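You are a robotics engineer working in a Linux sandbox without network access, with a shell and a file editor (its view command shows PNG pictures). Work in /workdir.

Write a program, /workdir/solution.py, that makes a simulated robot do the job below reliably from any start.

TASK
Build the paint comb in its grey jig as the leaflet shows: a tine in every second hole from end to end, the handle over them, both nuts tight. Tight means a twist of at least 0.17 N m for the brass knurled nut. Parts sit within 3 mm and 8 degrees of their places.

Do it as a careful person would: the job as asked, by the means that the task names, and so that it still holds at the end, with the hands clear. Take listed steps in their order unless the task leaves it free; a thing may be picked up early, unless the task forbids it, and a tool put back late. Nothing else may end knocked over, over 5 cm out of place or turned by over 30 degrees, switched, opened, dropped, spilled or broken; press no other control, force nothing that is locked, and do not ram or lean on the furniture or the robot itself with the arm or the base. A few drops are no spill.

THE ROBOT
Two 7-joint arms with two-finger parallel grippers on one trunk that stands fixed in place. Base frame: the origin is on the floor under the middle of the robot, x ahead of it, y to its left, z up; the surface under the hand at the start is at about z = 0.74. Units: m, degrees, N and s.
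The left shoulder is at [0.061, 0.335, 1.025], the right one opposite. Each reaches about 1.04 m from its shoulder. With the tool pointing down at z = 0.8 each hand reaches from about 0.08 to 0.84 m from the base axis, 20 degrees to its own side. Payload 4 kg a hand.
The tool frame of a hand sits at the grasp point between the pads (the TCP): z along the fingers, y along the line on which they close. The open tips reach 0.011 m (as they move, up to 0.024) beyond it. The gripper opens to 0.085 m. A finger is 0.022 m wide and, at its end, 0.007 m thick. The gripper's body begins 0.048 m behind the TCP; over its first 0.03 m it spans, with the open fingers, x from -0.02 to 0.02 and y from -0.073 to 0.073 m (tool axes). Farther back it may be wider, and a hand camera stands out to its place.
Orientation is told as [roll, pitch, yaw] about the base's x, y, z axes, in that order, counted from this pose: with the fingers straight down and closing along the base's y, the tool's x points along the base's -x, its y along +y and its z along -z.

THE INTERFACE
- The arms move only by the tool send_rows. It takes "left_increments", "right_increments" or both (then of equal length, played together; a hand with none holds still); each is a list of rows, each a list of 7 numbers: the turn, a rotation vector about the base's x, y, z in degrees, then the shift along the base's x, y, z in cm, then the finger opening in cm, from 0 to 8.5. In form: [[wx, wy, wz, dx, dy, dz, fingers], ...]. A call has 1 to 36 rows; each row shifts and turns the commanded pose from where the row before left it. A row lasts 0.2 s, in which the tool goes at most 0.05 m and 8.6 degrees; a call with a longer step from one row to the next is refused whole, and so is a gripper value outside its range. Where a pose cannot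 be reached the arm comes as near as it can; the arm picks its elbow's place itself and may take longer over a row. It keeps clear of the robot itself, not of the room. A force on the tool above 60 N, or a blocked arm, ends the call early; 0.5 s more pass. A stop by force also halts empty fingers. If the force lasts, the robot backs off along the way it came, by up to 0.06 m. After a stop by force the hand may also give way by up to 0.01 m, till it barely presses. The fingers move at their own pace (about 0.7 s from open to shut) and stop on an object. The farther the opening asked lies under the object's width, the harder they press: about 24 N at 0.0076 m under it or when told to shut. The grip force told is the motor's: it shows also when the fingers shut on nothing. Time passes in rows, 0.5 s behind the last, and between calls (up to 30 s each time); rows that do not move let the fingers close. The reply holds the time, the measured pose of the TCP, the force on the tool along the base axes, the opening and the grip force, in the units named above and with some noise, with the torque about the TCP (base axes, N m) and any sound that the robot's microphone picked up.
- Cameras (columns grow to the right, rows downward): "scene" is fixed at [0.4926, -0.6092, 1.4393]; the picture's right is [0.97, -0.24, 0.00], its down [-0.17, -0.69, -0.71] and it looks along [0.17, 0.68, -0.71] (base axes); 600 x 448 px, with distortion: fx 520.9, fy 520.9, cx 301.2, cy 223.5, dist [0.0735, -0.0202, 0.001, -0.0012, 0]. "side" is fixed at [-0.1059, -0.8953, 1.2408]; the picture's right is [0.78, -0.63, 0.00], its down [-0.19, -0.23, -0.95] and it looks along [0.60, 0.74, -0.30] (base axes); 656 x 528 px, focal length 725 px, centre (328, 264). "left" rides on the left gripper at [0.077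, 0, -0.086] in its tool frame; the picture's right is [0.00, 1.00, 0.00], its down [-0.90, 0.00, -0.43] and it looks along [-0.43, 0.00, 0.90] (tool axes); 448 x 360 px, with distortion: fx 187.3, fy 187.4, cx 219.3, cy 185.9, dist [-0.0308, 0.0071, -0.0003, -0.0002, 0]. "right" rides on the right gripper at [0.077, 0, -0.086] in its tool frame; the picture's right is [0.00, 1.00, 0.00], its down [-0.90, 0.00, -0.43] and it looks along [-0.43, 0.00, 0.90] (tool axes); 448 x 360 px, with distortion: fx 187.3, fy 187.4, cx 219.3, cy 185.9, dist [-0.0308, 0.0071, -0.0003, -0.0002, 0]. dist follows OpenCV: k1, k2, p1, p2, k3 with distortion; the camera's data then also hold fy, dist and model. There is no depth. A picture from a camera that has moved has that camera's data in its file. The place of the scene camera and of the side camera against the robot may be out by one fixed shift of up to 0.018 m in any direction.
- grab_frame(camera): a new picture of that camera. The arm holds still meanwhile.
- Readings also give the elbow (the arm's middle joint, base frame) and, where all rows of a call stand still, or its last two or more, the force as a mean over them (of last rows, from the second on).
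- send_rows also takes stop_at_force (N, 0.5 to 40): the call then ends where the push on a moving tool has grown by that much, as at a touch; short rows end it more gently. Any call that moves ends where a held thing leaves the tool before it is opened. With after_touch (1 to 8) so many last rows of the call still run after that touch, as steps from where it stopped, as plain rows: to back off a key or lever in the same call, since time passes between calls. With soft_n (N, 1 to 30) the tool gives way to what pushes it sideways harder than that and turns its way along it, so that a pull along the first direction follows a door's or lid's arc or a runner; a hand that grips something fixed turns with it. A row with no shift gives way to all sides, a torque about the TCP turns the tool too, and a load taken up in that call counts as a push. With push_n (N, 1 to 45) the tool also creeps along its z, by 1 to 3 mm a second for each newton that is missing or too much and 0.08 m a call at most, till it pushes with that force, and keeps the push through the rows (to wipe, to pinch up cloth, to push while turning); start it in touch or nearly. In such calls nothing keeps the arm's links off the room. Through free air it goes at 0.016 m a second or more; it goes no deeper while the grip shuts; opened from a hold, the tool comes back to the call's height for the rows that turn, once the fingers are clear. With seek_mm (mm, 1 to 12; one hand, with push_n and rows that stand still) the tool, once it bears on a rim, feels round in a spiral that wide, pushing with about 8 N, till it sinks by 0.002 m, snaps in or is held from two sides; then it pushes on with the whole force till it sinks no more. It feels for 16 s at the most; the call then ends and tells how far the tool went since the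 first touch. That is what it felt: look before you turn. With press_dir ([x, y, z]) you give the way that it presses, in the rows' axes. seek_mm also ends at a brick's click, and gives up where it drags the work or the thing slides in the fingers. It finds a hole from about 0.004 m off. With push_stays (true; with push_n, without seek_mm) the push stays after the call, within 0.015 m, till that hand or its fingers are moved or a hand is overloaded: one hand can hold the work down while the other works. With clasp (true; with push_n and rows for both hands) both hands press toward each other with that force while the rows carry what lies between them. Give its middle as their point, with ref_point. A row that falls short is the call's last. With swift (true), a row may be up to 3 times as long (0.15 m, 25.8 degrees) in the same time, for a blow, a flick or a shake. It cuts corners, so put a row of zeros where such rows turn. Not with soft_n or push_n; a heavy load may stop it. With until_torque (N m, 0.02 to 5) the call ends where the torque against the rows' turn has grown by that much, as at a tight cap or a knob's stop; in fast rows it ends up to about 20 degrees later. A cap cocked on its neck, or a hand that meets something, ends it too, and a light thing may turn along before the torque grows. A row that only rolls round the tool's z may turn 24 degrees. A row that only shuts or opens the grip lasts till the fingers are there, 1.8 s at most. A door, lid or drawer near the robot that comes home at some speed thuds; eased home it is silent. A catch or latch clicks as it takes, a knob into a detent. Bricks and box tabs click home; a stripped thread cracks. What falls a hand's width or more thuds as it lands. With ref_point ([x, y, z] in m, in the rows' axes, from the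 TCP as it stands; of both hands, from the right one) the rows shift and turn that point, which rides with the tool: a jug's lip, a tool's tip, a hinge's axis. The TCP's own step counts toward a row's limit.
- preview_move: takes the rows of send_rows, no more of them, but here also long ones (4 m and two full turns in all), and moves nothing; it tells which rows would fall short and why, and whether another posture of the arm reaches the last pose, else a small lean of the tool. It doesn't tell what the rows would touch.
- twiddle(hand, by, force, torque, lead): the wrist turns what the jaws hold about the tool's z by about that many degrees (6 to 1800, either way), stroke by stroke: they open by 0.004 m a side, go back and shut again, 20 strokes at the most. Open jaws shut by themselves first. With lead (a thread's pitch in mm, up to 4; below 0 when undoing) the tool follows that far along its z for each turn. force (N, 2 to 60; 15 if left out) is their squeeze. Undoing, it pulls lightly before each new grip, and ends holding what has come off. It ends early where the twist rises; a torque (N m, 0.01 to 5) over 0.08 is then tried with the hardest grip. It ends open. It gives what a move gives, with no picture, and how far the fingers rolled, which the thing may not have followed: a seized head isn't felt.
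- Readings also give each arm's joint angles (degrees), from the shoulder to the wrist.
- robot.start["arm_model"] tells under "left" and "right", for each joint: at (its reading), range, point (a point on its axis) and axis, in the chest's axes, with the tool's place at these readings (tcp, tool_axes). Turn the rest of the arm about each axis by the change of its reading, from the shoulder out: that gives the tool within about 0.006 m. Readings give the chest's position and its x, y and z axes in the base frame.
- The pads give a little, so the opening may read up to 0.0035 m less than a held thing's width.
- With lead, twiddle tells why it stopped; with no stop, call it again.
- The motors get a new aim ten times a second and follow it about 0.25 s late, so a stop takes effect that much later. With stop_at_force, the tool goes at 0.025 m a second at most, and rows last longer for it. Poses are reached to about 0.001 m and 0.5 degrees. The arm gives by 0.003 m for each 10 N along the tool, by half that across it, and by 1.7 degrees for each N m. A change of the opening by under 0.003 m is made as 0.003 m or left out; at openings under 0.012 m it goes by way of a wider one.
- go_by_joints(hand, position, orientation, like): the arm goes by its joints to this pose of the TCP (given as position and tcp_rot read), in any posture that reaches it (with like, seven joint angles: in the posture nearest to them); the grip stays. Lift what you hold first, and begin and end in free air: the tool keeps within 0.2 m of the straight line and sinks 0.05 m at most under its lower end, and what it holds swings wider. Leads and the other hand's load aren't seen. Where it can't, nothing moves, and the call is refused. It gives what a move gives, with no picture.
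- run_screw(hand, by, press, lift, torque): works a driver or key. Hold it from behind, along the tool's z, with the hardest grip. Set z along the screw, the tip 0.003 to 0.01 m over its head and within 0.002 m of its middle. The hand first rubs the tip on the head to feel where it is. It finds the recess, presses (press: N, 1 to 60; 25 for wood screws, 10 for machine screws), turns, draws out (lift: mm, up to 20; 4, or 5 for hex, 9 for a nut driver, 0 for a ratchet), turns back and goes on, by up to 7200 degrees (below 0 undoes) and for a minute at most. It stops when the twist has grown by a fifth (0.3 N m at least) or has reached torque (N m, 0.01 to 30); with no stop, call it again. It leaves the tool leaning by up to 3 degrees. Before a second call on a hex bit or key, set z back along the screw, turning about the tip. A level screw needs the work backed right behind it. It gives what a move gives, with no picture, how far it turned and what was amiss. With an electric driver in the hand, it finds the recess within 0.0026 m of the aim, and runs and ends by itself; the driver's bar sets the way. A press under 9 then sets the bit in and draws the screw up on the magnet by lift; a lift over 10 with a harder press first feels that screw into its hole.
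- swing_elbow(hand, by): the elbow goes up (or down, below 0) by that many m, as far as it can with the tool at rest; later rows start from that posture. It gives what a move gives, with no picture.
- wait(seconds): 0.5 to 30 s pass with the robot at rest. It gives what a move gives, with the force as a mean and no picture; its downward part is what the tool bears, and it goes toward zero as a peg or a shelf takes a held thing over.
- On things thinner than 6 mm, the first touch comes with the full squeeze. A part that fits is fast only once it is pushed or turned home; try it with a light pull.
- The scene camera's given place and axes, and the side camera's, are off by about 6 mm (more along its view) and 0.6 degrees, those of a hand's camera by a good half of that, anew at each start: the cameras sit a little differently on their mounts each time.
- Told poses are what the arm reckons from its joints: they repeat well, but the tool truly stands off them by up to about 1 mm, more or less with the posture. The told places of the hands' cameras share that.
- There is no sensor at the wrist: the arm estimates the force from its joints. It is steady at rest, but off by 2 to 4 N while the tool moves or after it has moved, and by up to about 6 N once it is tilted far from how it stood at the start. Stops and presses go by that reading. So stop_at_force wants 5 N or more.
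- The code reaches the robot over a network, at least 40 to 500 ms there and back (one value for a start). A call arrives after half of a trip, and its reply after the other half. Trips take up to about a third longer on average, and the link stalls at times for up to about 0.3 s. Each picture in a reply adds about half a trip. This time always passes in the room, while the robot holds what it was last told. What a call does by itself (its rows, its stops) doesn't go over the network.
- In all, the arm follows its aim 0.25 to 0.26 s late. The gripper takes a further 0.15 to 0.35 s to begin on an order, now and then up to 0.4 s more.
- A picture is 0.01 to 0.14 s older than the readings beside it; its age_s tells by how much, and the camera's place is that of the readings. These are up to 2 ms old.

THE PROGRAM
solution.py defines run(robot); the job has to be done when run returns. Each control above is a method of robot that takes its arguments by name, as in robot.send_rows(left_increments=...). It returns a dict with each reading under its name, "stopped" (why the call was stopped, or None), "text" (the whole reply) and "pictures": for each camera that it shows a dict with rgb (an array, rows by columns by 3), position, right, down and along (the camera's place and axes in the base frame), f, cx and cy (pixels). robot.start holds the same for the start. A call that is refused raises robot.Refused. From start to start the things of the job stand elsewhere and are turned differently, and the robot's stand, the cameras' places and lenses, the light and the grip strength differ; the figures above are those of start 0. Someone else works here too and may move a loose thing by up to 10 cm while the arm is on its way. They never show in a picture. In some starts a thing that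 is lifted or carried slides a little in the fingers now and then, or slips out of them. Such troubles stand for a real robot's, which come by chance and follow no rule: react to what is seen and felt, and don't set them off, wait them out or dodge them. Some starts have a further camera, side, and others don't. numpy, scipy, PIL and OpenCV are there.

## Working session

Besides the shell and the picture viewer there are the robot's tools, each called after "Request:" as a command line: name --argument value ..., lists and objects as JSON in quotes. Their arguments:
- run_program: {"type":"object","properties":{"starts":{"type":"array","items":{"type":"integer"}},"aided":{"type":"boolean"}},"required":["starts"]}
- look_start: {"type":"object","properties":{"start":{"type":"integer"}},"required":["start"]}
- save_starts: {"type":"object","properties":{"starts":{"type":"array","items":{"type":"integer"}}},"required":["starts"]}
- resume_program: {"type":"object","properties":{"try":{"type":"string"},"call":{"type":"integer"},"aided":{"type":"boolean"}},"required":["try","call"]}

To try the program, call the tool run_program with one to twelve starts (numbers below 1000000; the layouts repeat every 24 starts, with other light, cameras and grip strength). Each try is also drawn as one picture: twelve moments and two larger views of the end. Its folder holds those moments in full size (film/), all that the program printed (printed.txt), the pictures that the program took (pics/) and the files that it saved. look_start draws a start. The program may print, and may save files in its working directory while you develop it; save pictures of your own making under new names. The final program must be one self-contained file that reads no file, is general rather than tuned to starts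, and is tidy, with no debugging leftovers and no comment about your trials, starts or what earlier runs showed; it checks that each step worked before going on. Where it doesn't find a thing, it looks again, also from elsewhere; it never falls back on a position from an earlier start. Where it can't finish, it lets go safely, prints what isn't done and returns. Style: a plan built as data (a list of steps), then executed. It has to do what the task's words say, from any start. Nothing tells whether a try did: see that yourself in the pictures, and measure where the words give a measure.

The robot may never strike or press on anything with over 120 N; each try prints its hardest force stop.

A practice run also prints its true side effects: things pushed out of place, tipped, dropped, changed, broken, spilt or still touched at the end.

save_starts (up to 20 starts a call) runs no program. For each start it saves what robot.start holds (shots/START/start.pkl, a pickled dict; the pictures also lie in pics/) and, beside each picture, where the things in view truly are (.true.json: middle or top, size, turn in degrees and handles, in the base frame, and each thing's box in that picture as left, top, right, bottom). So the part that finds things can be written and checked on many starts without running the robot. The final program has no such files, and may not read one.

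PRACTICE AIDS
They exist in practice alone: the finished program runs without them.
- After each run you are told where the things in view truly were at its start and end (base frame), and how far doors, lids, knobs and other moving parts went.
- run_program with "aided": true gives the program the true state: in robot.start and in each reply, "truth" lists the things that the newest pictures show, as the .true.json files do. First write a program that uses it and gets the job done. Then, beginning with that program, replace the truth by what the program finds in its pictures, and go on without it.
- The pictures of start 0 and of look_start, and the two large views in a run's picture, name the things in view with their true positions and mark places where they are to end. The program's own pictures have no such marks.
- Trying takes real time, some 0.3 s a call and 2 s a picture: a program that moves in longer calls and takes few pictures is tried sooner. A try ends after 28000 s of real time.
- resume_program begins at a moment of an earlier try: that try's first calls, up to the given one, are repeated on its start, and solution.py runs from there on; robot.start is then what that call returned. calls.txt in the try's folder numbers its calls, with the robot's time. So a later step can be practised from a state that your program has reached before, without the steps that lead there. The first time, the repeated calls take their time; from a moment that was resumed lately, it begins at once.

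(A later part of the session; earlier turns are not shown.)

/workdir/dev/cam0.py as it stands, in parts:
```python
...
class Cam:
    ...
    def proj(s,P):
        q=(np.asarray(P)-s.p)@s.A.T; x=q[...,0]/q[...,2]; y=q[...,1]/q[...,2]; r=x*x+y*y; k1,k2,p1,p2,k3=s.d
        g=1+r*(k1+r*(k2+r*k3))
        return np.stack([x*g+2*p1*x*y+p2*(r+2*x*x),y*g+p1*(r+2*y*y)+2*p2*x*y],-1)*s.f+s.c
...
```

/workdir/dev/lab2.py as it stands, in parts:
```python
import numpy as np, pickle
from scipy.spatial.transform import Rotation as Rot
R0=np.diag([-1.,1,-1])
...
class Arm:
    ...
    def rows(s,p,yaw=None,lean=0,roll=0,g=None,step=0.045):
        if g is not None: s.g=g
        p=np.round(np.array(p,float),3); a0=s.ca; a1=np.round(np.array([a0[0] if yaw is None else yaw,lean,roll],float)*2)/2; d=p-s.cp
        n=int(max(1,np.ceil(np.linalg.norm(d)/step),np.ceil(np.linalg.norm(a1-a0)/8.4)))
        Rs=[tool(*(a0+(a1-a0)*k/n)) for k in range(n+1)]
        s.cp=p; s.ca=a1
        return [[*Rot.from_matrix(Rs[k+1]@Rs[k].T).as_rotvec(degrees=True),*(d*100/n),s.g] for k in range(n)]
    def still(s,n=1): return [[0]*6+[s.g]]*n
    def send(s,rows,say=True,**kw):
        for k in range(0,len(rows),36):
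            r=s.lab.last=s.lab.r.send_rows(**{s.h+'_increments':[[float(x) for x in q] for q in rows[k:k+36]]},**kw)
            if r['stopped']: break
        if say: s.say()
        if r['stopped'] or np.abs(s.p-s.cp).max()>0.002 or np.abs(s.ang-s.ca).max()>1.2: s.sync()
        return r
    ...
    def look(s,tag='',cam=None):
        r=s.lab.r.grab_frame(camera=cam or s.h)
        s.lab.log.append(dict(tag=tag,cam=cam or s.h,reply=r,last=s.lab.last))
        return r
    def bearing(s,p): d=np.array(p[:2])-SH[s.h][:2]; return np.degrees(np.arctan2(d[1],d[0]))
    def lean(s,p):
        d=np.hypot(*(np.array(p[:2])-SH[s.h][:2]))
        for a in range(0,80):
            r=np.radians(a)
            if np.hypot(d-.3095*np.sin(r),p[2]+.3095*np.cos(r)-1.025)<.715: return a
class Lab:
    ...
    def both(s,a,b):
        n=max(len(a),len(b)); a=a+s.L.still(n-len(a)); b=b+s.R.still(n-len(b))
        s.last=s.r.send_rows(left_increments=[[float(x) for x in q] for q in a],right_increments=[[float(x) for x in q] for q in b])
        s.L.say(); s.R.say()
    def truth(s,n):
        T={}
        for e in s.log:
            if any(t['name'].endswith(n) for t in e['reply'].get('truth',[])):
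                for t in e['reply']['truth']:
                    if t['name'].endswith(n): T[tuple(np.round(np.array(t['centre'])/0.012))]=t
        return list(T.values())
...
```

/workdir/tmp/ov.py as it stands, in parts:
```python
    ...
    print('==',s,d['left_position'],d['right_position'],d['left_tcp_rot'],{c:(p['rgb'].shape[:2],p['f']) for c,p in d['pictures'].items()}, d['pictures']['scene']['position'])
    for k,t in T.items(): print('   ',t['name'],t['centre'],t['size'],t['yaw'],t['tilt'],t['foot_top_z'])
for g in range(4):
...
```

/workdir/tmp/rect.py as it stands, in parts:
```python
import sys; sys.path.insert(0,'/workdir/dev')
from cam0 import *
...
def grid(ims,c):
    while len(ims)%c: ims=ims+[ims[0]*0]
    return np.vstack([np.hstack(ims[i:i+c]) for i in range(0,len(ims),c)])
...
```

View /workdir/tmp/a.png

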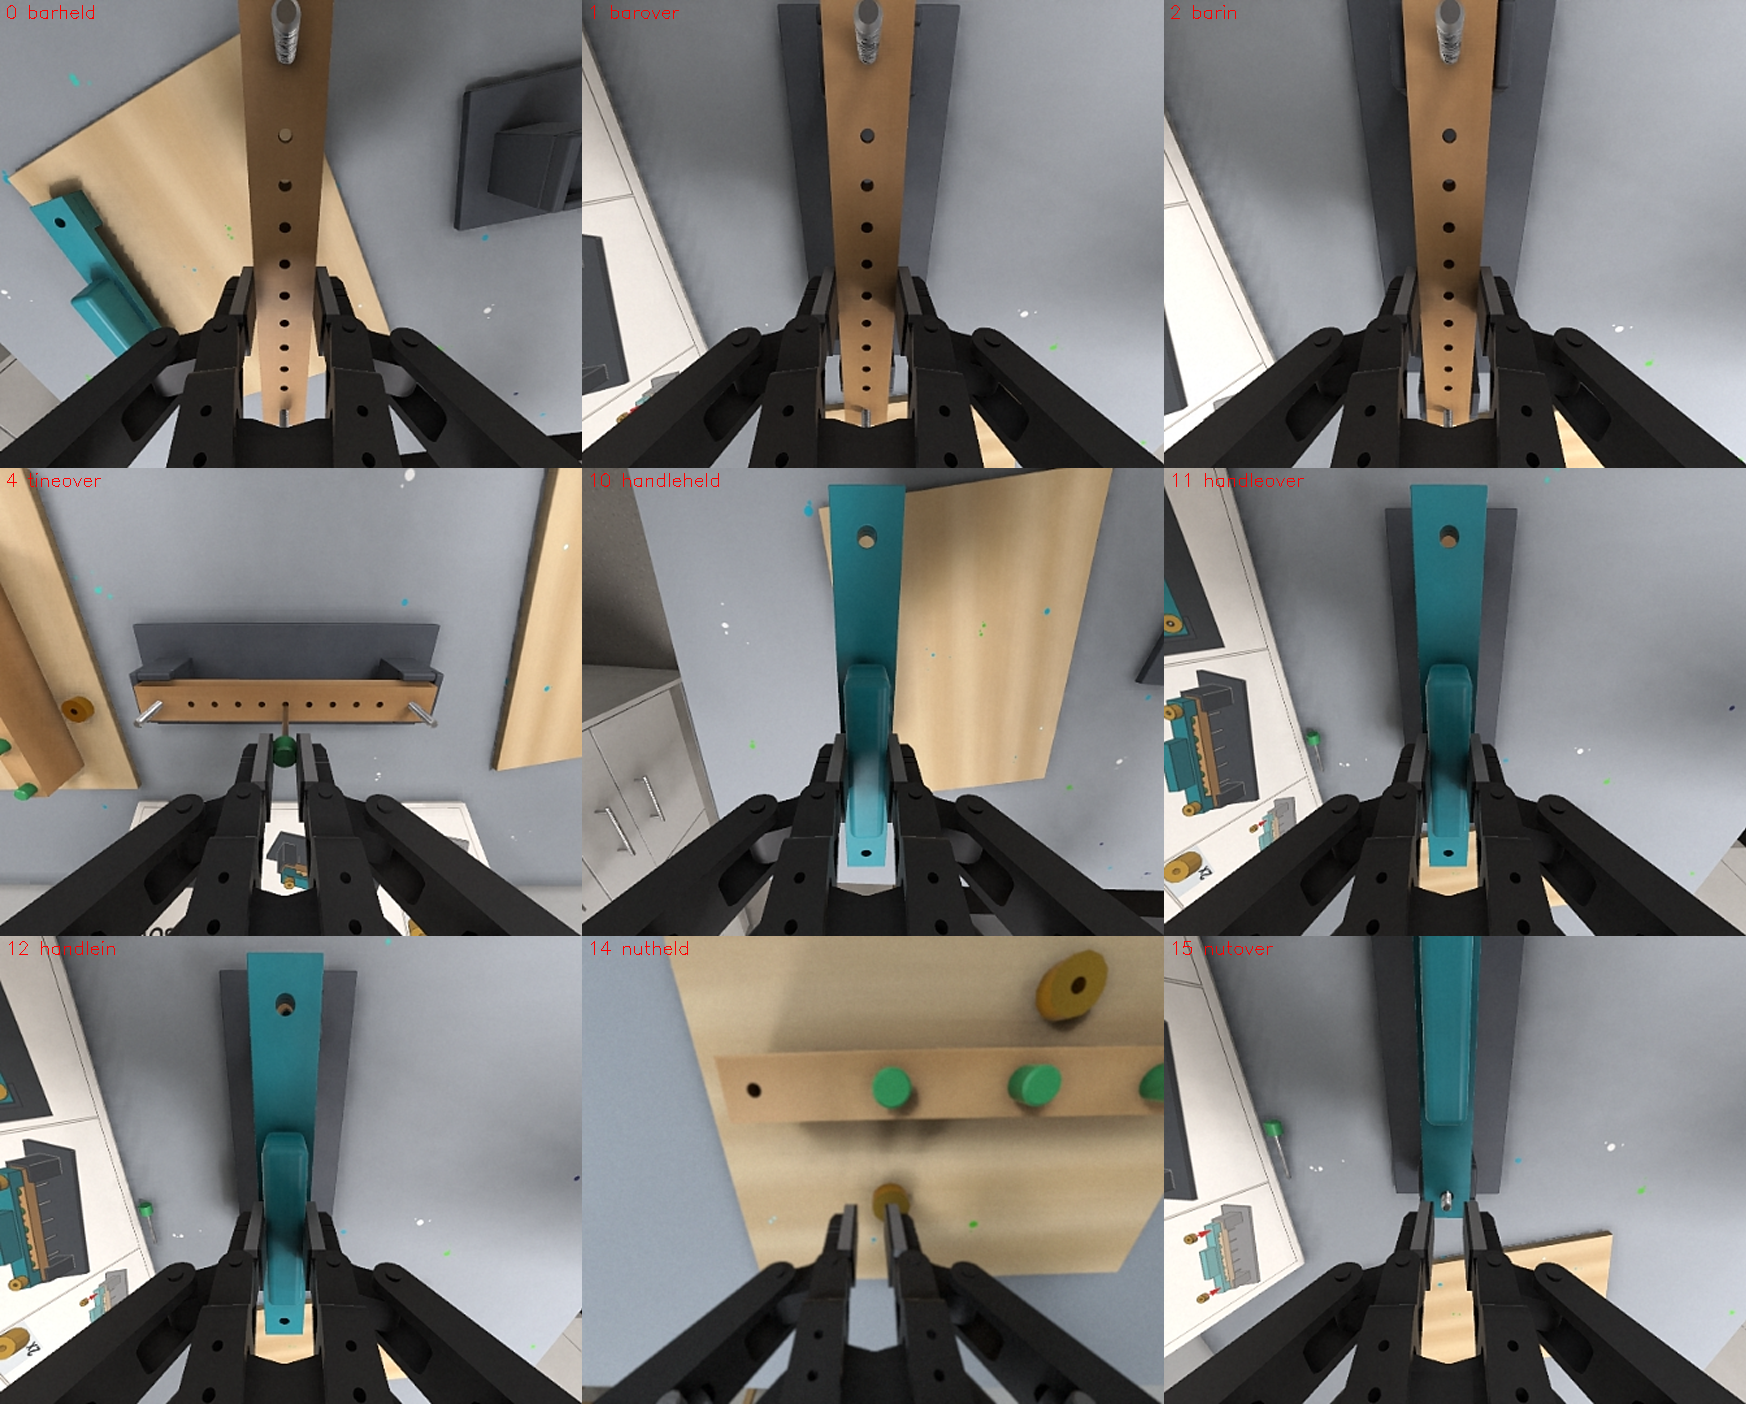

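```bash
cd /workdir; python - <<'E'
import re
s=open('dev/lab2.py').read()
s=s.replace("import numpy as np, pickle\n","import numpy as np, pickle, builtins\nDBG=open('debug.txt','w')\ndef print(*a): builtins.print(*a,file=DBG,flush=True)\n")
open('dev/lab2.py','w').write(s)
E
cat > dev/d2.py <<'E'
def exp(lab,L,R):
    lab.both(L.rows([.60,.36,1.05],20)+L.still(1),R.rows([.58,-.15,1.05],0)+R.still(1))
    L.look('survey'); R.look('survey'); L.look('survey','scene')
    jig=lab.truth('jig')[0]; bar=lab.truth('drilled comb bar')[0]; hd=lab.truth('handle')[0]
    R.go([.50,-.33,1.05],0)
    def yawof(a,lo): return lo+(a-lo)%180
    def jignow():
        for e in lab.log[::-1]:
            for t in e['reply'].get('truth',[]):
                if t['name'].endswith('jig'): return t
    def go(A,*a,**k): A.send(A.rows(*a,**k)+A.still(2))
    for o,tag in ((hd,'handle'),(bar,'bar')):
        c=o['centre']; go(L,[c[0],c[1],.87],yawof(o['yaw'],L.bearing(c)+20),g=5); L.look(tag)
    L.g=8.5
    for yaw,z,back in ((30,.90,.0),(120,.97,.02),(210,.90,.0),(300,.97,.02)):
        c=np.array(jignow()['centre']); r=np.radians(yaw); p=np.array([c[0]+back*np.cos(r),c[1]+back*np.sin(r),z])
        while L.lean(p): p[0]-=.005
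        go(L,p,yaw); L.look('jig')
    L.go([.50,.42,1.0],180)
    tines=sorted(t['centre'] for t in lab.truth('tine')); nuts=[t['centre'] for t in lab.truth('nut')]
    c=np.array(tines[2])+[0,-.02,0]; j7=lab.last['right_joint angles'][6]; sg=-1 if j7>0 else 1
    for yaw,z in ((0,.89),(90,.95),(180,.89),(270,.95)):
        p=np.array([c[0],c[1],z])
        while R.lean(p): p[0]-=.005
        go(R,p,sg*yaw); R.look('rack')
    for t in nuts:
        p=np.array([t[0],t[1],.85]); go(R,p,sg*270,-R.lean(p),g=4); R.look('nut')
E
cat dev/lab2.py dev/d2.py > solution.py
```

```text
(no output)
```

Request:
run_program --starts '[24,27,29,30,32,33,38,41,42,46,47,52]' --aided true

```text
start 24: the program ran to its end; ended at 53 s after 30 calls; force stops 0; side effects: none; picture: runs/013_start24/film.png
truly, at the start (base frame, m): grey comb jig middle [0.628, 0.05, 0.77], turned -90.0 degrees; drilled comb bar middle [0.578, 0.228, 0.772], turned -173.0 degrees; green-headed tine middle [0.527, -0.183, 0.78], turned -94.0 degrees; green-headed tine middle [0.577, -0.187, 0.78], turned -94.0 degrees; green-headed tine middle [0.627, -0.191, 0.78], turned -94.0 degrees; green-headed tine middle [0.676, -0.195, 0.78], turned -94.0 degrees; green-headed tine middle [0.726, -0.199, 0.78], turned -94.0 degrees; teal comb handle middle [0.678, 0.375, 0.768], turned -156.0 degrees; brass knurled nut middle [0.57, -0.277, 0.754], turned -94.0 degrees; brass knurled nut middle [0.681, -0.244, 0.754], turned 54.0 degrees; comb tine board middle [0.623, -0.236, 0.769], turned -94.0 degrees; comb bar board middle [0.594, 0.316, 0.744], turned -88.0 degrees
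truly, at the end (base frame, m): grey comb jig middle [0.628, 0.05, 0.77], turned -90.0 degrees; drilled comb bar middle [0.578, 0.228, 0.772], turned -173.0 degrees; green-headed tine middle [0.527, -0.183, 0.78], turned -94.0 degrees; green-headed tine middle [0.577, -0.187, 0.78], turned -94.0 degrees; green-headed tine middle [0.627, -0.191, 0.78], turned -94.0 degrees; green-headed tine middle [0.676, -0.195, 0.78], turned -94.0 degrees; green-headed tine middle [0.726, -0.199, 0.78], turned -94.0 degrees; teal comb handle middle [0.678, 0.375, 0.768], turned -156.0 degrees; brass knurled nut middle [0.57, -0.277, 0.754], turned -94.0 degrees; brass knurled nut middle [0.681, -0.244, 0.754], turned 54.0 degrees; comb tine board middle [0.623, -0.236, 0.769], turned -94.0 degrees; comb bar board middle [0.594, 0.316, 0.744], turned -88.0 degrees; comb leaflet middle [0.893, 0.05, 0.873], turned -90.0 degrees

start 27: the program ran to its end; ended at 51 s after 30 calls; force stops 0; side effects: none; picture: runs/013_start27/film.png
truly, at the start (base frame, m): grey comb jig middle [0.624, 0.044, 0.77], turned -173.0 degrees; drilled comb bar middle [0.611, 0.322, 0.772], turned 168.0 degrees; green-headed tine middle [0.528, -0.155, 0.78], turned -90.0 degrees; green-headed tine middle [0.578, -0.155, 0.78], turned -90.0 degrees; green-headed tine middle [0.628, -0.155, 0.78], turned -90.0 degrees; green-headed tine middle [0.678, -0.155, 0.78], turned -90.0 degrees; green-headed tine middle [0.728, -0.155, 0.78], turned -90.0 degrees; teal comb handle middle [0.569, 0.486, 0.768], turned 46.0 degrees; brass knurled nut middle [0.578, -0.117, 0.754], turned -90.0 degrees; brass knurled nut middle [0.683, -0.212, 0.754], turned 118.0 degrees; comb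 tine board middle [0.628, -0.2, 0.769], turned -90.0 degrees
truly, at the end (base frame, m): grey comb jig middle [0.624, 0.044, 0.77], turned -173.0 degrees; drilled comb bar middle [0.611, 0.322, 0.772], turned 168.0 degrees; green-headed tine middle [0.528, -0.155, 0.78], turned -90.0 degrees; green-headed tine middle [0.578, -0.155, 0.78], turned -90.0 degrees; green-headed tine middle [0.628, -0.155, 0.78], turned -90.0 degrees; green-headed tine middle [0.678, -0.155, 0.78], turned -90.0 degrees; green-headed tine middle [0.728, -0.155, 0.78], turned -90.0 degrees; teal comb handle middle [0.569, 0.486, 0.768], turned 46.0 degrees; brass knurled nut middle [0.578, -0.117, 0.754], turned -90.0 degrees; brass knurled nut middle [0.683, -0.212, 0.754], turned 118.0 degrees; comb tine board middle [0.628, -0.2, 0.769], turned -90.0 degrees; comb bar board middle [0.595, 0.406, 0.744], turned -87.0 degrees; comb leaflet middle [0.893, 0.1, 0.873], turned -90.0 degrees

start 29: the program ran to its end; ended at 47 s after 30 calls; force stops 0; side effects: none; picture: runs/013_start29/film.png
truly, at the start (base frame, m): grey comb jig middle [0.668, 0.065, 0.77], turned 166.0 degrees; drilled comb bar middle [0.632, 0.348, 0.772], turned 172.0 degrees; green-headed tine middle [0.578, -0.105, 0.78], turned -90.0 degrees; green-headed tine middle [0.628, -0.105, 0.78], turned -90.0 degrees; green-headed tine middle [0.678, -0.105, 0.78], turned -90.0 degrees; green-headed tine middle [0.728, -0.105, 0.78], turned -90.0 degrees; green-headed tine middle [0.778, -0.105, 0.78], turned -90.0 degrees; teal comb handle middle [0.664, 0.543, 0.771], turned 177.0 degrees; brass knurled nut middle [0.628, -0.195, 0.754], turned -90.0 degrees; brass knurled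 nut middle [0.742, -0.064, 0.754], turned -54.0 degrees; comb tine board middle [0.678, -0.15, 0.769], turned -90.0 degrees; comb bar board middle [0.662, 0.449, 0.744], turned -100.0 degrees
truly, at the end (base frame, m): grey comb jig middle [0.668, 0.065, 0.77], turned 166.0 degrees; drilled comb bar middle [0.632, 0.348, 0.772], turned 172.0 degrees; green-headed tine middle [0.578, -0.105, 0.78], turned -90.0 degrees; green-headed tine middle [0.628, -0.105, 0.78], turned -90.0 degrees; green-headed tine middle [0.678, -0.105, 0.78], turned -90.0 degrees; green-headed tine middle [0.728, -0.105, 0.78], turned -90.0 degrees; green-headed tine middle [0.778, -0.105, 0.78], turned -90.0 degrees; teal comb handle middle [0.664, 0.543, 0.771], turned 177.0 degrees; brass knurled nut middle [0.628, -0.195, 0.754], turned -90.0 degrees; brass knurled nut middle [0.742, -0.064, 0.754], turned -54.0 degrees; comb tine board middle [0.678, -0.15, 0.769], turned -90.0 degrees; comb bar board middle [0.662, 0.449, 0.744], turned -100.0 degrees; comb leaflet middle [0.943, 0.15, 0.873], turned -90.0 degrees

start 30: the program ran to its end; ended at 47 s after 30 calls; force stops 0; side effects: none; picture: runs/013_start30/film.png
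truly, at the start (base frame, m): grey comb jig middle [0.629, 0.077, 0.77], turned -148.0 degrees; drilled comb bar middle [0.612, 0.292, 0.772], turned 147.0 degrees; green-headed tine middle [0.528, -0.155, 0.78], turned -90.0 degrees; green-headed tine middle [0.578, -0.155, 0.78], turned -90.0 degrees; green-headed tine middle [0.628, -0.155, 0.78], turned -90.0 degrees; green-headed tine middle [0.678, -0.155, 0.78], turned -90.0 degrees; green-headed tine middle [0.728, -0.155, 0.78], turned -90.0 degrees; teal comb handle middle [0.695, 0.397, 0.768], turned -3.0 degrees; brass knurled nut middle [0.579, -0.108, 0.754], turned -164.0 degrees; brass knurled nut middle [0.678, -0.245, 0.754], turned -90.0 degrees; comb tine board middle [0.628, -0.2, 0.769], turned -90.0 degrees
truly, at the end (base frame, m): grey comb jig middle [0.629, 0.077, 0.77], turned -148.0 degrees; drilled comb bar middle [0.612, 0.292, 0.772], turned 147.0 degrees; green-headed tine middle [0.528, -0.155, 0.78], turned -90.0 degrees; green-headed tine middle [0.578, -0.155, 0.78], turned -90.0 degrees; green-headed tine middle [0.628, -0.155, 0.78], turned -90.0 degrees; green-headed tine middle [0.678, -0.155, 0.78], turned -90.0 degrees; green-headed tine middle [0.728, -0.155, 0.78], turned -90.0 degrees; teal comb handle middle [0.695, 0.397, 0.768], turned -3.0 degrees; brass knurled nut middle [0.579, -0.108, 0.754], turned -164.0 degrees; brass knurled nut middle [0.678, -0.245, 0.754], turned -90.0 degrees; comb tine board middle [0.628, -0.2, 0.769], turned -90.0 degrees; comb bar board middle [0.605, 0.402, 0.744], turned -93.0 degrees; comb leaflet middle [0.9, 0.093, 0.873], turned -91.0 degrees

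start 32: the program ran to its end; ended at 44 s after 30 calls; force stops 0; side effects: none; picture: runs/013_start32/film.png
truly, at the start (base frame, m): grey comb jig middle [0.684, 0.16, 0.77], turned 21.0 degrees; drilled comb bar middle [0.671, 0.466, 0.772], turned -1.0 degrees; green-headed tine middle [0.575, -0.072, 0.78], turned -93.0 degrees; green-headed tine middle [0.625, -0.075, 0.78], turned -93.0 degrees; green-headed tine middle [0.675, -0.078, 0.78], turned -93.0 degrees; green-headed tine middle [0.725, -0.081, 0.78], turned -93.0 degrees; green-headed tine middle [0.775, -0.084, 0.78], turned -93.0 degrees; teal comb handle middle [0.645, 0.554, 0.771], turned -25.0 degrees; brass knurled nut middle [0.618, -0.146, 0.754], turned -28.0 degrees; brass knurled nut middle [0.729, -0.142, 0.754], turned -115.0 degrees; comb tine board middle [0.672, -0.123, 0.769], turned -93.0 degrees
truly, at the end (base frame, m): grey comb jig middle [0.684, 0.16, 0.77], turned 21.0 degrees; drilled comb bar middle [0.671, 0.466, 0.772], turned -1.0 degrees; green-headed tine middle [0.575, -0.072, 0.78], turned -93.0 degrees; green-headed tine middle [0.625, -0.075, 0.78], turned -93.0 degrees; green-headed tine middle [0.675, -0.078, 0.78], turned -93.0 degrees; green-headed tine middle [0.725, -0.081, 0.78], turned -93.0 degrees; green-headed tine middle [0.775, -0.084, 0.78], turned -93.0 degrees; teal comb handle middle [0.645, 0.554, 0.771], turned -25.0 degrees; brass knurled nut middle [0.618, -0.146, 0.754], turned -28.0 degrees; brass knurled nut middle [0.729, -0.142, 0.754], turned -115.0 degrees; comb tine board middle [0.672, -0.123, 0.769], turned -93.0 degrees; comb bar board middle [0.672, 0.516, 0.744], turned -91.0 degrees; comb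 leaflet middle [0.943, 0.2, 0.873], turned -90.0 degrees

start 33: the program ran to its end; ended at 57 s after 30 calls; force stops 0; side effects: none; picture: runs/013_start33/film.png
truly, at the start (base frame, m): grey comb jig middle [0.678, 0.25, 0.77], turned -90.0 degrees; drilled comb bar middle [0.65, 0.486, 0.772], turned 0.0 degrees; green-headed tine middle [0.578, -0.005, 0.78], turned -90.0 degrees; green-headed tine middle [0.628, -0.005, 0.78], turned -90.0 degrees; green-headed tine middle [0.678, -0.005, 0.78], turned -90.0 degrees; green-headed tine middle [0.728, -0.005, 0.78], turned -90.0 degrees; green-headed tine middle [0.778, -0.005, 0.78], turned -90.0 degrees; teal comb handle middle [0.681, 0.616, 0.771], turned -169.0 degrees; brass knurled nut middle [0.631, -0.077, 0.754], turned -107.0 degrees; brass knurled nut middle [0.728, -0.095, 0.754], turned -90.0 degrees; comb tine board middle [0.678, -0.05, 0.769], turned -90.0 degrees
truly, at the end (base frame, m): grey comb jig middle [0.678, 0.25, 0.77], turned -90.0 degrees; drilled comb bar middle [0.65, 0.486, 0.772], turned 0.0 degrees; green-headed tine middle [0.578, -0.005, 0.78], turned -90.0 degrees; green-headed tine middle [0.628, -0.005, 0.78], turned -90.0 degrees; green-headed tine middle [0.678, -0.005, 0.78], turned -90.0 degrees; green-headed tine middle [0.728, -0.005, 0.78], turned -90.0 degrees; green-headed tine middle [0.778, -0.005, 0.78], turned -90.0 degrees; teal comb handle middle [0.681, 0.616, 0.771], turned -169.0 degrees; brass knurled nut middle [0.631, -0.077, 0.754], turned -107.0 degrees; brass knurled nut middle [0.728, -0.095, 0.754], turned -90.0 degrees; comb tine board middle [0.678, -0.05, 0.769], turned -90.0 degrees; comb bar board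 middle [0.65, 0.536, 0.744], turned -90.0 degrees; comb leaflet middle [0.943, 0.25, 0.873], turned -90.0 degrees

start 38: the program ran to its end; ended at 48 s after 30 calls; force stops 0; side effects: none; picture: runs/013_start38/film.png
truly, at the start (base frame, m): grey comb jig middle [0.678, 0.15, 0.77], turned -90.0 degrees; drilled comb bar middle [0.679, 0.423, 0.772], turned 2.0 degrees; green-headed tine middle [0.572, -0.117, 0.78], turned -95.0 degrees; green-headed tine middle [0.622, -0.121, 0.78], turned -95.0 degrees; green-headed tine middle [0.672, -0.125, 0.78], turned -95.0 degrees; green-headed tine middle [0.721, -0.129, 0.78], turned -95.0 degrees; green-headed tine middle [0.771, -0.133, 0.78], turned -95.0 degrees; teal comb handle middle [0.617, 0.575, 0.768], turned -143.0 degrees; brass knurled nut middle [0.616, -0.025, 0.745], turned -24.0 degrees; brass knurled nut middle [0.714, -0.219, 0.754], turned -95.0 degrees; comb tine board middle [0.668, -0.17, 0.769], turned -95.0 degrees; comb bar board middle [0.639, 0.456, 0.744], turned -94.0 degrees
truly, at the end (base frame, m): grey comb jig middle [0.678, 0.15, 0.77], turned -90.0 degrees; drilled comb bar middle [0.679, 0.423, 0.772], turned 2.0 degrees; green-headed tine middle [0.572, -0.117, 0.78], turned -95.0 degrees; green-headed tine middle [0.622, -0.121, 0.78], turned -95.0 degrees; green-headed tine middle [0.672, -0.125, 0.78], turned -95.0 degrees; green-headed tine middle [0.721, -0.129, 0.78], turned -95.0 degrees; green-headed tine middle [0.771, -0.133, 0.78], turned -95.0 degrees; teal comb handle middle [0.617, 0.575, 0.768], turned -143.0 degrees; brass knurled nut middle [0.616, -0.025, 0.745], turned -24.0 degrees; brass knurled nut middle [0.714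, -0.219, 0.754], turned -95.0 degrees; comb tine board middle [0.668, -0.17, 0.769], turned -95.0 degrees; comb bar board middle [0.639, 0.456, 0.744], turned -94.0 degrees; comb leaflet middle [0.944, 0.095, 0.873], turned -90.0 degrees

start 41: the program ran to its end; ended at 46 s after 30 calls; force stops 0; side effects: none; picture: runs/013_start41/film.png
truly, at the start (base frame, m): grey comb jig middle [0.628, 0.25, 0.77], turned -90.0 degrees; drilled comb bar middle [0.563, 0.54, 0.772], turned 179.0 degrees; green-headed tine middle [0.552, -0.054, 0.78], turned -88.0 degrees; green-headed tine middle [0.602, -0.052, 0.78], turned -88.0 degrees; green-headed tine middle [0.652, -0.05, 0.78], turned -88.0 degrees; green-headed tine middle [0.702, -0.049, 0.78], turned -88.0 degrees; green-headed tine middle [0.752, -0.047, 0.78], turned -88.0 degrees; teal comb handle middle [0.593, 0.598, 0.771], turned 177.0 degrees; brass knurled nut middle [0.605, -0.142, 0.754], turned -88.0 degrees; brass knurled nut middle [0.705, -0.139, 0.754], turned -88.0 degrees; comb tine board middle [0.653, -0.095, 0.769], turned -88.0 degrees; comb leaflet middle [0.893, 0.26, 0.873], turned -92.0 degrees
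truly, at the end (base frame, m): grey comb jig middle [0.628, 0.25, 0.77], turned -90.0 degrees; drilled comb bar middle [0.563, 0.54, 0.772], turned 179.0 degrees; green-headed tine middle [0.552, -0.054, 0.78], turned -88.0 degrees; green-headed tine middle [0.602, -0.052, 0.78], turned -88.0 degrees; green-headed tine middle [0.652, -0.05, 0.78], turned -88.0 degrees; green-headed tine middle [0.702, -0.049, 0.78], turned -88.0 degrees; green-headed tine middle [0.752, -0.047, 0.78], turned -88.0 degrees; teal comb handle middle [0.593, 0.598, 0.771], turned 177.0 degrees; brass knurled nut middle [0.605, -0.142, 0.754], turned -88.0 degrees; brass knurled nut middle [0.705, -0.139, 0.754], turned -88.0 degrees; comb tine board middle [0.653, -0.095, 0.769], turned -88.0 degrees; comb bar board middle [0.616, 0.567, 0.744], turned -88.0 degrees; comb leaflet middle [0.893, 0.26, 0.873], turned -92.0 degrees

start 42: the program crashed; ended at 0 s after 1 calls; force stops 0; side effects: none; picture: runs/013_start42/film.png
truly, at the start (base frame, m): grey comb jig middle [0.678, 0.05, 0.77], turned -90.0 degrees; drilled comb bar middle [0.625, 0.311, 0.772], turned -11.0 degrees; green-headed tine middle [0.572, -0.182, 0.78], turned -91.0 degrees; green-headed tine middle [0.622, -0.183, 0.78], turned -91.0 degrees; green-headed tine middle [0.672, -0.183, 0.78], turned -91.0 degrees; green-headed tine middle [0.722, -0.184, 0.78], turned -91.0 degrees; green-headed tine middle [0.772, -0.184, 0.78], turned -91.0 degrees; teal comb handle middle [0.653, 0.436, 0.771], turned -148.0 degrees; brass knurled nut middle [0.621, -0.273, 0.754], turned -91.0 degrees; brass knurled nut middle [0.716, -0.218, 0.754], turned -91.0 degrees; comb tine board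 middle [0.671, -0.228, 0.769], turned -91.0 degrees
truly, at the end (base frame, m): grey comb jig middle [0.678, 0.05, 0.77], turned -90.0 degrees; drilled comb bar middle [0.625, 0.311, 0.772], turned -11.0 degrees; green-headed tine middle [0.572, -0.182, 0.78], turned -91.0 degrees; green-headed tine middle [0.622, -0.183, 0.78], turned -91.0 degrees; green-headed tine middle [0.672, -0.183, 0.78], turned -91.0 degrees; green-headed tine middle [0.722, -0.184, 0.78], turned -91.0 degrees; green-headed tine middle [0.772, -0.184, 0.78], turned -91.0 degrees; teal comb handle middle [0.653, 0.436, 0.771], turned -148.0 degrees; brass knurled nut middle [0.621, -0.273, 0.754], turned -91.0 degrees; brass knurled nut middle [0.716, -0.218, 0.754], turned -91.0 degrees; comb tine board middle [0.671, -0.228, 0.769], turned -91.0 degrees
Traceback (most recent call last):
  File "solution.py", line 72, in run
    try: exp(lab,lab.L,lab.R)
         ~~~^^^^^^^^^^^^^^^^^
  File "solution.py", line 75, in exp
    lab.both(L.rows([.60,.36,1.05],20)+L.still(1),R.rows([.58,-.15,1.05],0)+R.still(1))
    ~~~~~~~~^^^^^^^^^^^^^^^^^^^^^^^^^^^^^^^^^^^^^^^^^^^^^^^^^^^^^^^^^^^^^^^^^^^^^^^^^^^
  File "solution.py", line 60, in both
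    s.last=s.r.send_rows(left_increments=[[float(x) for x in q] for q in a],right_increments=[[float(x) for x in q] for q in b])
           ~~~~~~~~~~~~~^^^^^^^^^^^^^^^^^^^^^^^^^^^^^^^^^^^^^^^^^^^^^^^^^^^^^^^^^^^^^^^^^^^^^^^^^^^^^^^^^^^^^^^^^^^^^^^^^^^^^^^^
Refused: the rows must be a list of 1 to 36 entries

start 46: the program ran to its end; ended at 45 s after 30 calls; force stops 0; side effects: none; picture: runs/013_start46/film.png
truly, at the start (base frame, m): grey comb jig middle [0.674, 0.17, 0.77], turned 165.0 degrees; drilled comb bar middle [0.676, 0.446, 0.772], turned -9.0 degrees; green-headed tine middle [0.573, -0.041, 0.78], turned -92.0 degrees; green-headed tine middle [0.623, -0.043, 0.78], turned -92.0 degrees; green-headed tine middle [0.673, -0.044, 0.78], turned -92.0 degrees; green-headed tine middle [0.723, -0.046, 0.78], turned -92.0 degrees; green-headed tine middle [0.773, -0.047, 0.78], turned -92.0 degrees; teal comb handle middle [0.643, 0.632, 0.768], turned 71.0 degrees; brass knurled nut middle [0.621, -0.133, 0.754], turned -92.0 degrees; brass knurled nut middle [0.721, -0.136, 0.754], turned -92.0 degrees; comb tine board middle [0.672, -0.089, 0.769], turned -92.0 degrees
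truly, at the end (base frame, m): grey comb jig middle [0.674, 0.17, 0.77], turned 165.0 degrees; drilled comb bar middle [0.676, 0.446, 0.772], turned -9.0 degrees; green-headed tine middle [0.573, -0.041, 0.78], turned -92.0 degrees; green-headed tine middle [0.623, -0.043, 0.78], turned -92.0 degrees; green-headed tine middle [0.673, -0.044, 0.78], turned -92.0 degrees; green-headed tine middle [0.723, -0.046, 0.78], turned -92.0 degrees; green-headed tine middle [0.773, -0.047, 0.78], turned -92.0 degrees; teal comb handle middle [0.643, 0.632, 0.768], turned 71.0 degrees; brass knurled nut middle [0.621, -0.133, 0.754], turned -92.0 degrees; brass knurled nut middle [0.721, -0.136, 0.754], turned -92.0 degrees; comb tine board middle [0.672, -0.089, 0.769], turned -92.0 degrees; comb bar board middle [0.65, 0.549, 0.744], turned -82.0 degrees; comb leaflet middle [0.952, 0.248, 0.873], turned -90.0 degrees

start 47: the program ran to its end; ended at 51 s after 30 calls; force stops 0; side effects: none; picture: runs/013_start47/film.png
truly, at the start (base frame, m): grey comb jig middle [0.728, 0.15, 0.77], turned -90.0 degrees; drilled comb bar middle [0.684, 0.381, 0.772], turned 6.0 degrees; green-headed tine middle [0.628, -0.134, 0.78], turned -92.0 degrees; green-headed tine middle [0.678, -0.136, 0.78], turned -92.0 degrees; green-headed tine middle [0.728, -0.138, 0.78], turned -92.0 degrees; green-headed tine middle [0.778, -0.139, 0.78], turned -92.0 degrees; green-headed tine middle [0.828, -0.141, 0.78], turned -92.0 degrees; teal comb handle middle [0.715, 0.558, 0.768], turned 75.0 degrees; brass knurled nut middle [0.675, -0.226, 0.754], turned -92.0 degrees; brass knurled nut middle [0.775, -0.229, 0.754], turned -92.0 degrees; comb tine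 board middle [0.727, -0.183, 0.769], turned -92.0 degrees
truly, at the end (base frame, m): grey comb jig middle [0.728, 0.15, 0.77], turned -90.0 degrees; drilled comb bar middle [0.684, 0.381, 0.772], turned 6.0 degrees; green-headed tine middle [0.628, -0.134, 0.78], turned -92.0 degrees; green-headed tine middle [0.678, -0.136, 0.78], turned -92.0 degrees; green-headed tine middle [0.728, -0.138, 0.78], turned -92.0 degrees; green-headed tine middle [0.778, -0.139, 0.78], turned -92.0 degrees; green-headed tine middle [0.828, -0.141, 0.78], turned -92.0 degrees; teal comb handle middle [0.715, 0.558, 0.768], turned 75.0 degrees; brass knurled nut middle [0.675, -0.226, 0.754], turned -92.0 degrees; brass knurled nut middle [0.775, -0.229, 0.754], turned -92.0 degrees; comb tine board middle [0.727, -0.183, 0.769], turned -92.0 degrees; comb bar board middle [0.679, 0.431, 0.744], turned -84.0 degrees

start 52: the program ran to its end; ended at 45 s after 30 calls; force stops 0; side effects: none; picture: runs/013_start52/film.png
truly, at the start (base frame, m): grey comb jig middle [0.728, 0.1, 0.77], turned -90.0 degrees; drilled comb bar middle [0.736, 0.282, 0.754], turned 180.0 degrees; green-headed tine middle [0.622, -0.172, 0.78], turned -94.0 degrees; green-headed tine middle [0.672, -0.176, 0.78], turned -94.0 degrees; green-headed tine middle [0.722, -0.18, 0.78], turned -94.0 degrees; green-headed tine middle [0.772, -0.183, 0.78], turned -94.0 degrees; green-headed tine middle [0.822, -0.187, 0.78], turned -94.0 degrees; teal comb handle middle [0.682, 0.517, 0.771], turned -39.0 degrees; brass knurled nut middle [0.666, -0.266, 0.754], turned -94.0 degrees; brass knurled nut middle [0.765, -0.273, 0.754], turned -94.0 degrees; comb tine board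 middle [0.719, -0.224, 0.769], turned -94.0 degrees
truly, at the end (base frame, m): grey comb jig middle [0.728, 0.1, 0.77], turned -90.0 degrees; drilled comb bar middle [0.736, 0.282, 0.754], turned 180.0 degrees; green-headed tine middle [0.622, -0.172, 0.78], turned -94.0 degrees; green-headed tine middle [0.672, -0.176, 0.78], turned -94.0 degrees; green-headed tine middle [0.722, -0.18, 0.78], turned -94.0 degrees; green-headed tine middle [0.772, -0.183, 0.78], turned -94.0 degrees; green-headed tine middle [0.822, -0.187, 0.78], turned -94.0 degrees; teal comb handle middle [0.682, 0.517, 0.771], turned -39.0 degrees; brass knurled nut middle [0.666, -0.266, 0.754], turned -94.0 degrees; brass knurled nut middle [0.765, -0.273, 0.754], turned -94.0 degrees; comb tine board middle [0.719, -0.224, 0.769], turned -94.0 degrees; comb bar board middle [0.707, 0.443, 0.744], turned -95.0 degrees
```

```bash
cd /workdir; ls -la --time-style=full-iso runs/013*/log.pkl | cut -c30-
```

```text
8404 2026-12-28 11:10:13.776659535 +0000 runs/013_start24/log.pkl
8317 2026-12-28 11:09:17.104657464 +0000 runs/013_start27/log.pkl
7433 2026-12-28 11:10:59.088661191 +0000 runs/013_start29/log.pkl
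8155 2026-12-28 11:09:10.356657217 +0000 runs/013_start30/log.pkl
8148 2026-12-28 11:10:52.884660964 +0000 runs/013_start32/log.pkl
8085 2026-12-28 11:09:35.284658128 +0000 runs/013_start33/log.pkl
7866 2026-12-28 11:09:09.432657183 +0000 runs/013_start38/log.pkl
8495 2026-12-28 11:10:57.212661123 +0000 runs/013_start41/log.pkl
0034 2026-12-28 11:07:16.409658261 +0000 runs/013_start42/log.pkl
7770 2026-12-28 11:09:56.424658901 +0000 runs/013_start46/log.pkl
6906 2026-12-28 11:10:10.996659434 +0000 runs/013_start47/log.pkl
7179 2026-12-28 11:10:58.644661175 +0000 runs/013_start52/log.pkl
```

```bash
cd /workdir; cat > tmp/col.py <<'E'
import sys,glob; sys.path[:0]=['/workdir/dev','/workdir/tmp']
from cam0 import *
import matplotlib; matplotlib.use('Agg'); import matplotlib.pyplot as plt
S={}
for f in sorted(glob.glob('/workdir/runs/01[23]_*/log.pkl')):
    for e in pickle.load(open(f,'rb')):
        if e['cam'] not in('left','right'): continue
        v=Cam(e['reply']['pictures'][e['cam']]); im=cv2.GaussianBlur(v.rgb.astype(np.float32),(0,0),.7)+4
        L=np.log(im); a=L[...,0]-L[...,1]; b=L[...,2]-L[...,1]; y=L.mean(2)
        m=(np.abs(a)<.2)&(b>-.1)&(b<.3)&(y>4.3); m[260:]=0
        ref=np.median(np.c_[a[m],b[m],y[m]],0); S.setdefault('table',[]).append(np.r_[ref[:2],0])
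        for t in e['reply']['truth']:
            c=np.array(t['centre']); r=np.radians(t['yaw']); u=np.array([np.cos(r),np.sin(r),0]); w=np.array([-u[1],u[0],0]); top=t['foot_top_z'][1]; n=t['name'].split()[-1]
            if n=='jig': P=[c+k*u*.03-[0,0,.02] for k in(-1,0,1)]
            elif n=='bar': P=[c+k*u*.079-[0,0,.007] for k in(-1,-.55,.55,1)] if t['tilt']<20 else [c+[0,.015,.014]]
            elif n=='handle': P=[c+k*u*.07 for k in(-1,0,1)]
            elif n=='tine': P=[[*c[:2],.807]]
            elif n=='nut': P=[c+[.007*np.cos(k),.007*np.sin(k),.005] for k in(0,2,4)]
            elif 'tine board' in t['name']: P=[[*(c+k*w*.13)[:2],.749] for k in (-1,1)]; n='board'
            else: continue
            for p in P:
                if (np.array(p)-v.p)@v.A[2]<.05: continue
                uv=v.proj(p).round().astype(int)
                if 3<uv[0]<444 and 3<uv[1]<205: S.setdefault(n,[]).append(np.array([a[uv[1],uv[0]],b[uv[1],uv[0]],y[uv[1],uv[0]]])-ref)
fig,ax=plt.subplots(1,2,figsize=(17,8))
for n,s in S.items():
    s=np.array(s); ax[0].plot(s[:,0],s[:,1],'.',ms=4,label=n); ax[1].plot(s[:,1],s[:,2],'.',ms=4)
ax[0].legend(); ax[0].grid(); ax[1].grid(); ax[0].set_xlabel('R/G'); ax[0].set_ylabel('B/G'); ax[1].set_xlabel('B/G'); ax[1].set_ylabel('lum'); plt.tight_layout(); plt.savefig('/workdir/tmp/a.png',dpi=90)
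E
python tmp/col.py
```

```text
Traceback (most recent call last):
  File "/workdir/tmp/col.py", line 3, in <module>
    import matplotlib; matplotlib.use('Agg'); import matplotlib.pyplot as plt
    ^^^^^^^^^^^^^^^^^
ModuleNotFoundError: No module named 'matplotlib'
```

View /workdir/tmp/a.png

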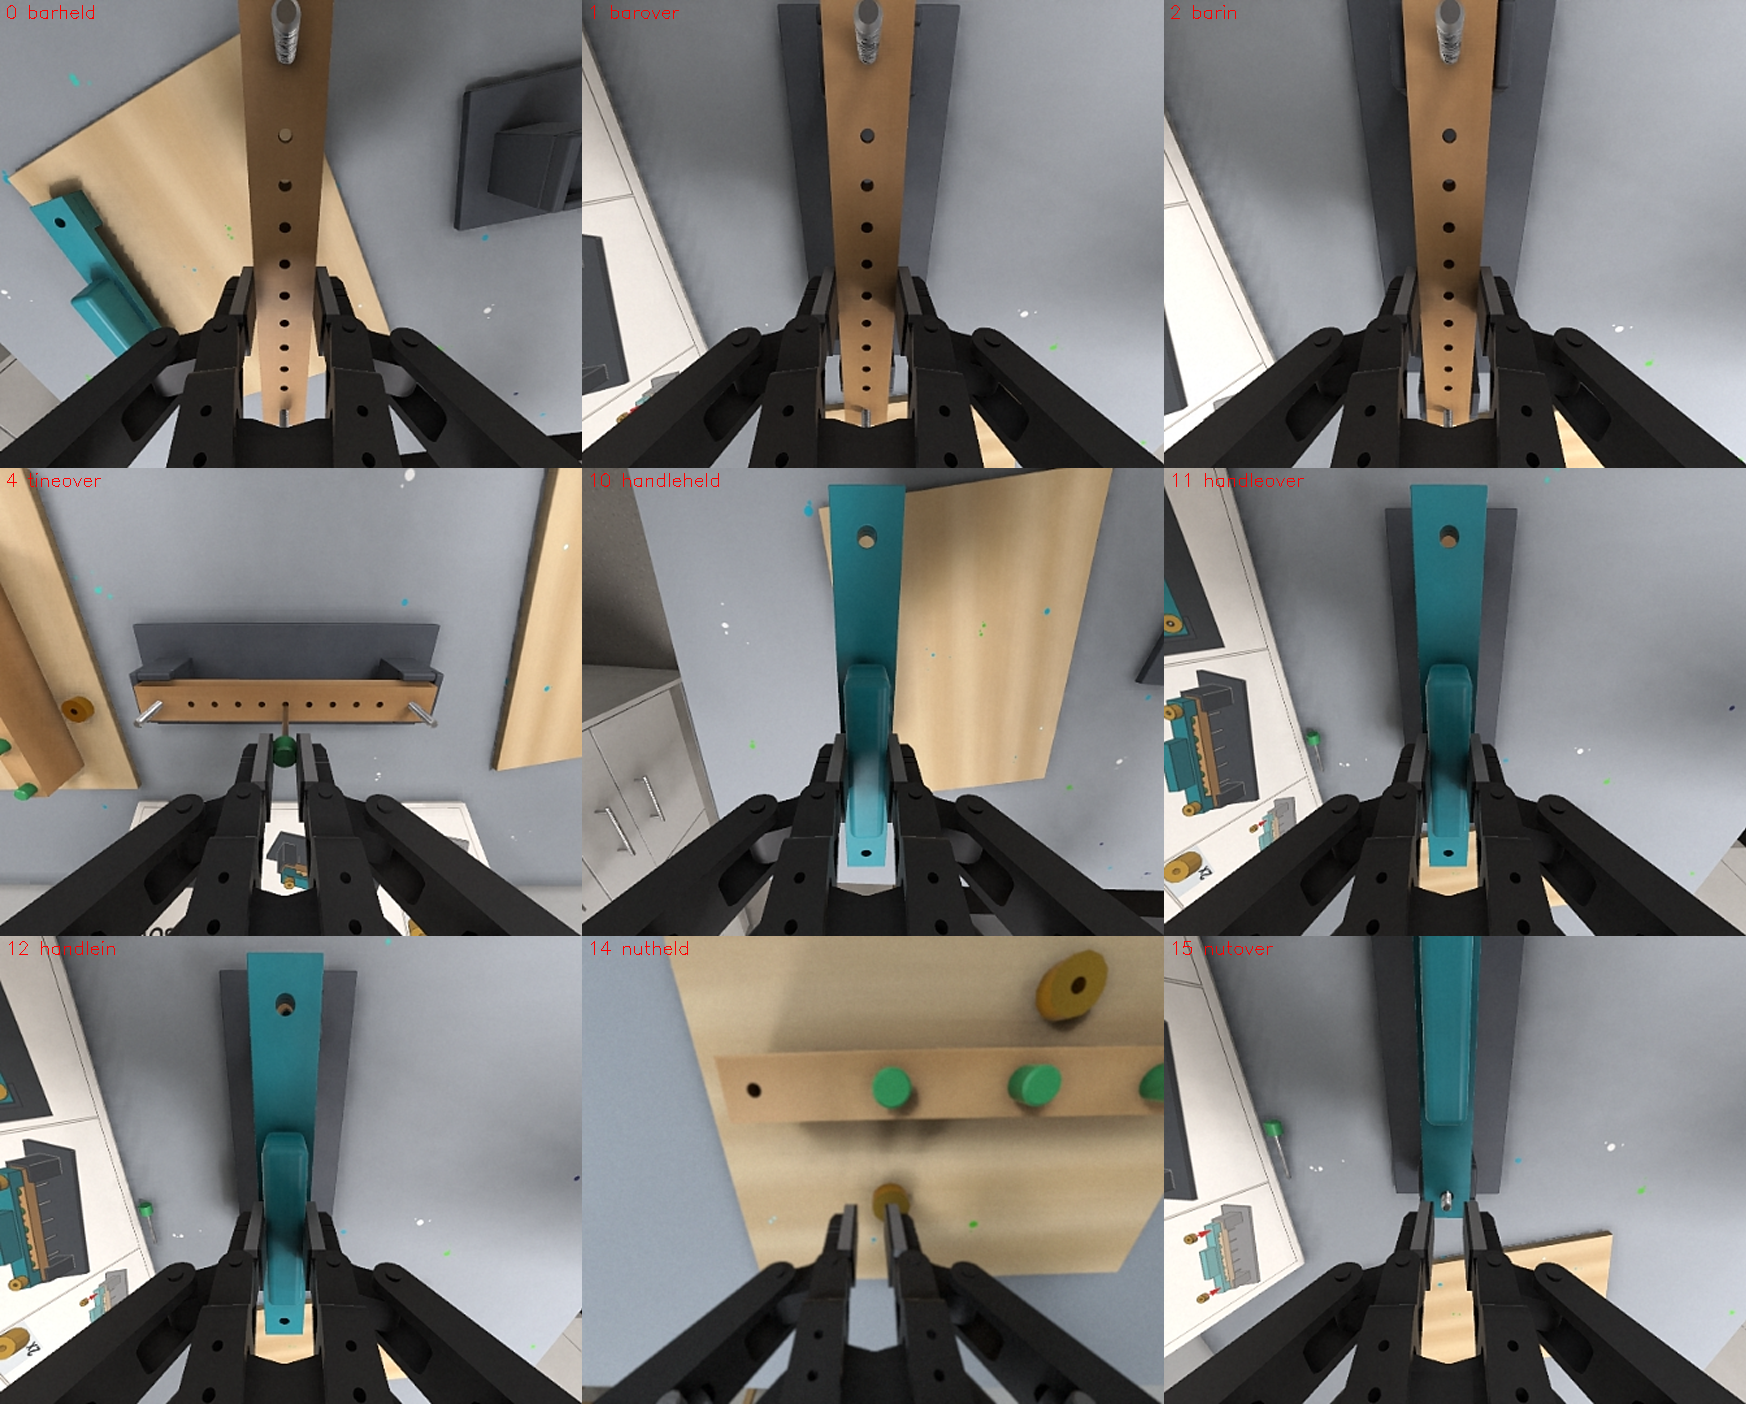

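```bash
cd /workdir; python - <<'E'
s=open('tmp/col.py').read()
s=s.replace("import matplotlib; matplotlib.use('Agg'); import matplotlib.pyplot as plt\n","")
s=s[:s.index("fig,ax")]+'''
im=np.full((700,1300,3),255,np.uint8); C=dict(table=(128,128,128),jig=(0,0,0),bar=(0,0,255),handle=(200,150,0),tine=(0,180,0),nut=(0,190,230),board=(255,0,255))
f1=lambda a,b:(int(480+a*250),int(120-b*250)); f2=lambda b,y:(int(1150+b*200),int(200-y*250))
for k in np.arange(-2,1.1,.25):
    cv2.line(im,f1(k,.5),f1(k,-2.3),(220,220,220)); cv2.line(im,f1(-2,k),f1(.9,k),(220,220,220)); cv2.putText(im,str(k),f1(k,.35),0,.35,(0,0,0)); cv2.putText(im,str(k),f1(-1.9,k),0,.35,(0,0,0))
    cv2.putText(im,str(k),f2(k,.7),0,.35,(0,0,0)); cv2.putText(im,str(k),f2(.5,k),0,.35,(0,0,0))
for n,s in S.items():
    print(n,len(s),np.percentile(s,[3,25,50,75,97],axis=0).T.round(2).tolist())
    for q in s: cv2.circle(im,f1(q[0],q[1]),1,C[n],-1); cv2.circle(im,f2(q[1],q[2]),1,C[n],-1)
cv2.imwrite('/workdir/tmp/a.png',im)
'''
open('tmp/col.py','w').write(s)
E
python tmp/col.py
```

```text
table 190 [[-0.06, -0.04, -0.01, -0.0, 0.04], [-0.02, 0.02, 0.05, 0.07, 0.1], [0.0, 0.0, 0.0, 0.0, 0.0]]
jig 305 [[-0.03, -0.02, -0.02, -0.01, 0.0], [0.03, 0.04, 0.05, 0.05, 0.06], [-0.74, -0.63, -0.56, -0.5, -0.38]]
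bar 135 [[0.24, 0.27, 0.28, 0.3, 0.32], [-0.46, -0.42, -0.39, -0.36, -0.28], [-0.55, -0.29, -0.16, -0.03, 0.13]]
handle 74 [[-1.13, -0.99, -0.84, -0.69, -0.35], [-0.05, 0.03, 0.04, 0.05, 0.05], [-0.78, -0.54, -0.39, -0.2, 0.09]]
tine 289 [[-0.91, -0.82, -0.68, -0.45, 0.06], [-0.55, -0.52, -0.5, -0.45, -0.24], [-0.9, -0.48, -0.41, -0.32, 0.07]]
nut 506 [[0.01, 0.27, 0.29, 0.32, 0.44], [-1.44, -1.08, -1.0, -0.9, -0.07], [-1.46, -0.98, -0.74, -0.5, 0.5]]
board 129 [[0.13, 0.16, 0.17, 0.17, 0.2], [-0.39, -0.29, -0.27, -0.25, -0.24], [-0.28, 0.02, 0.09, 0.18, 0.27]]
```

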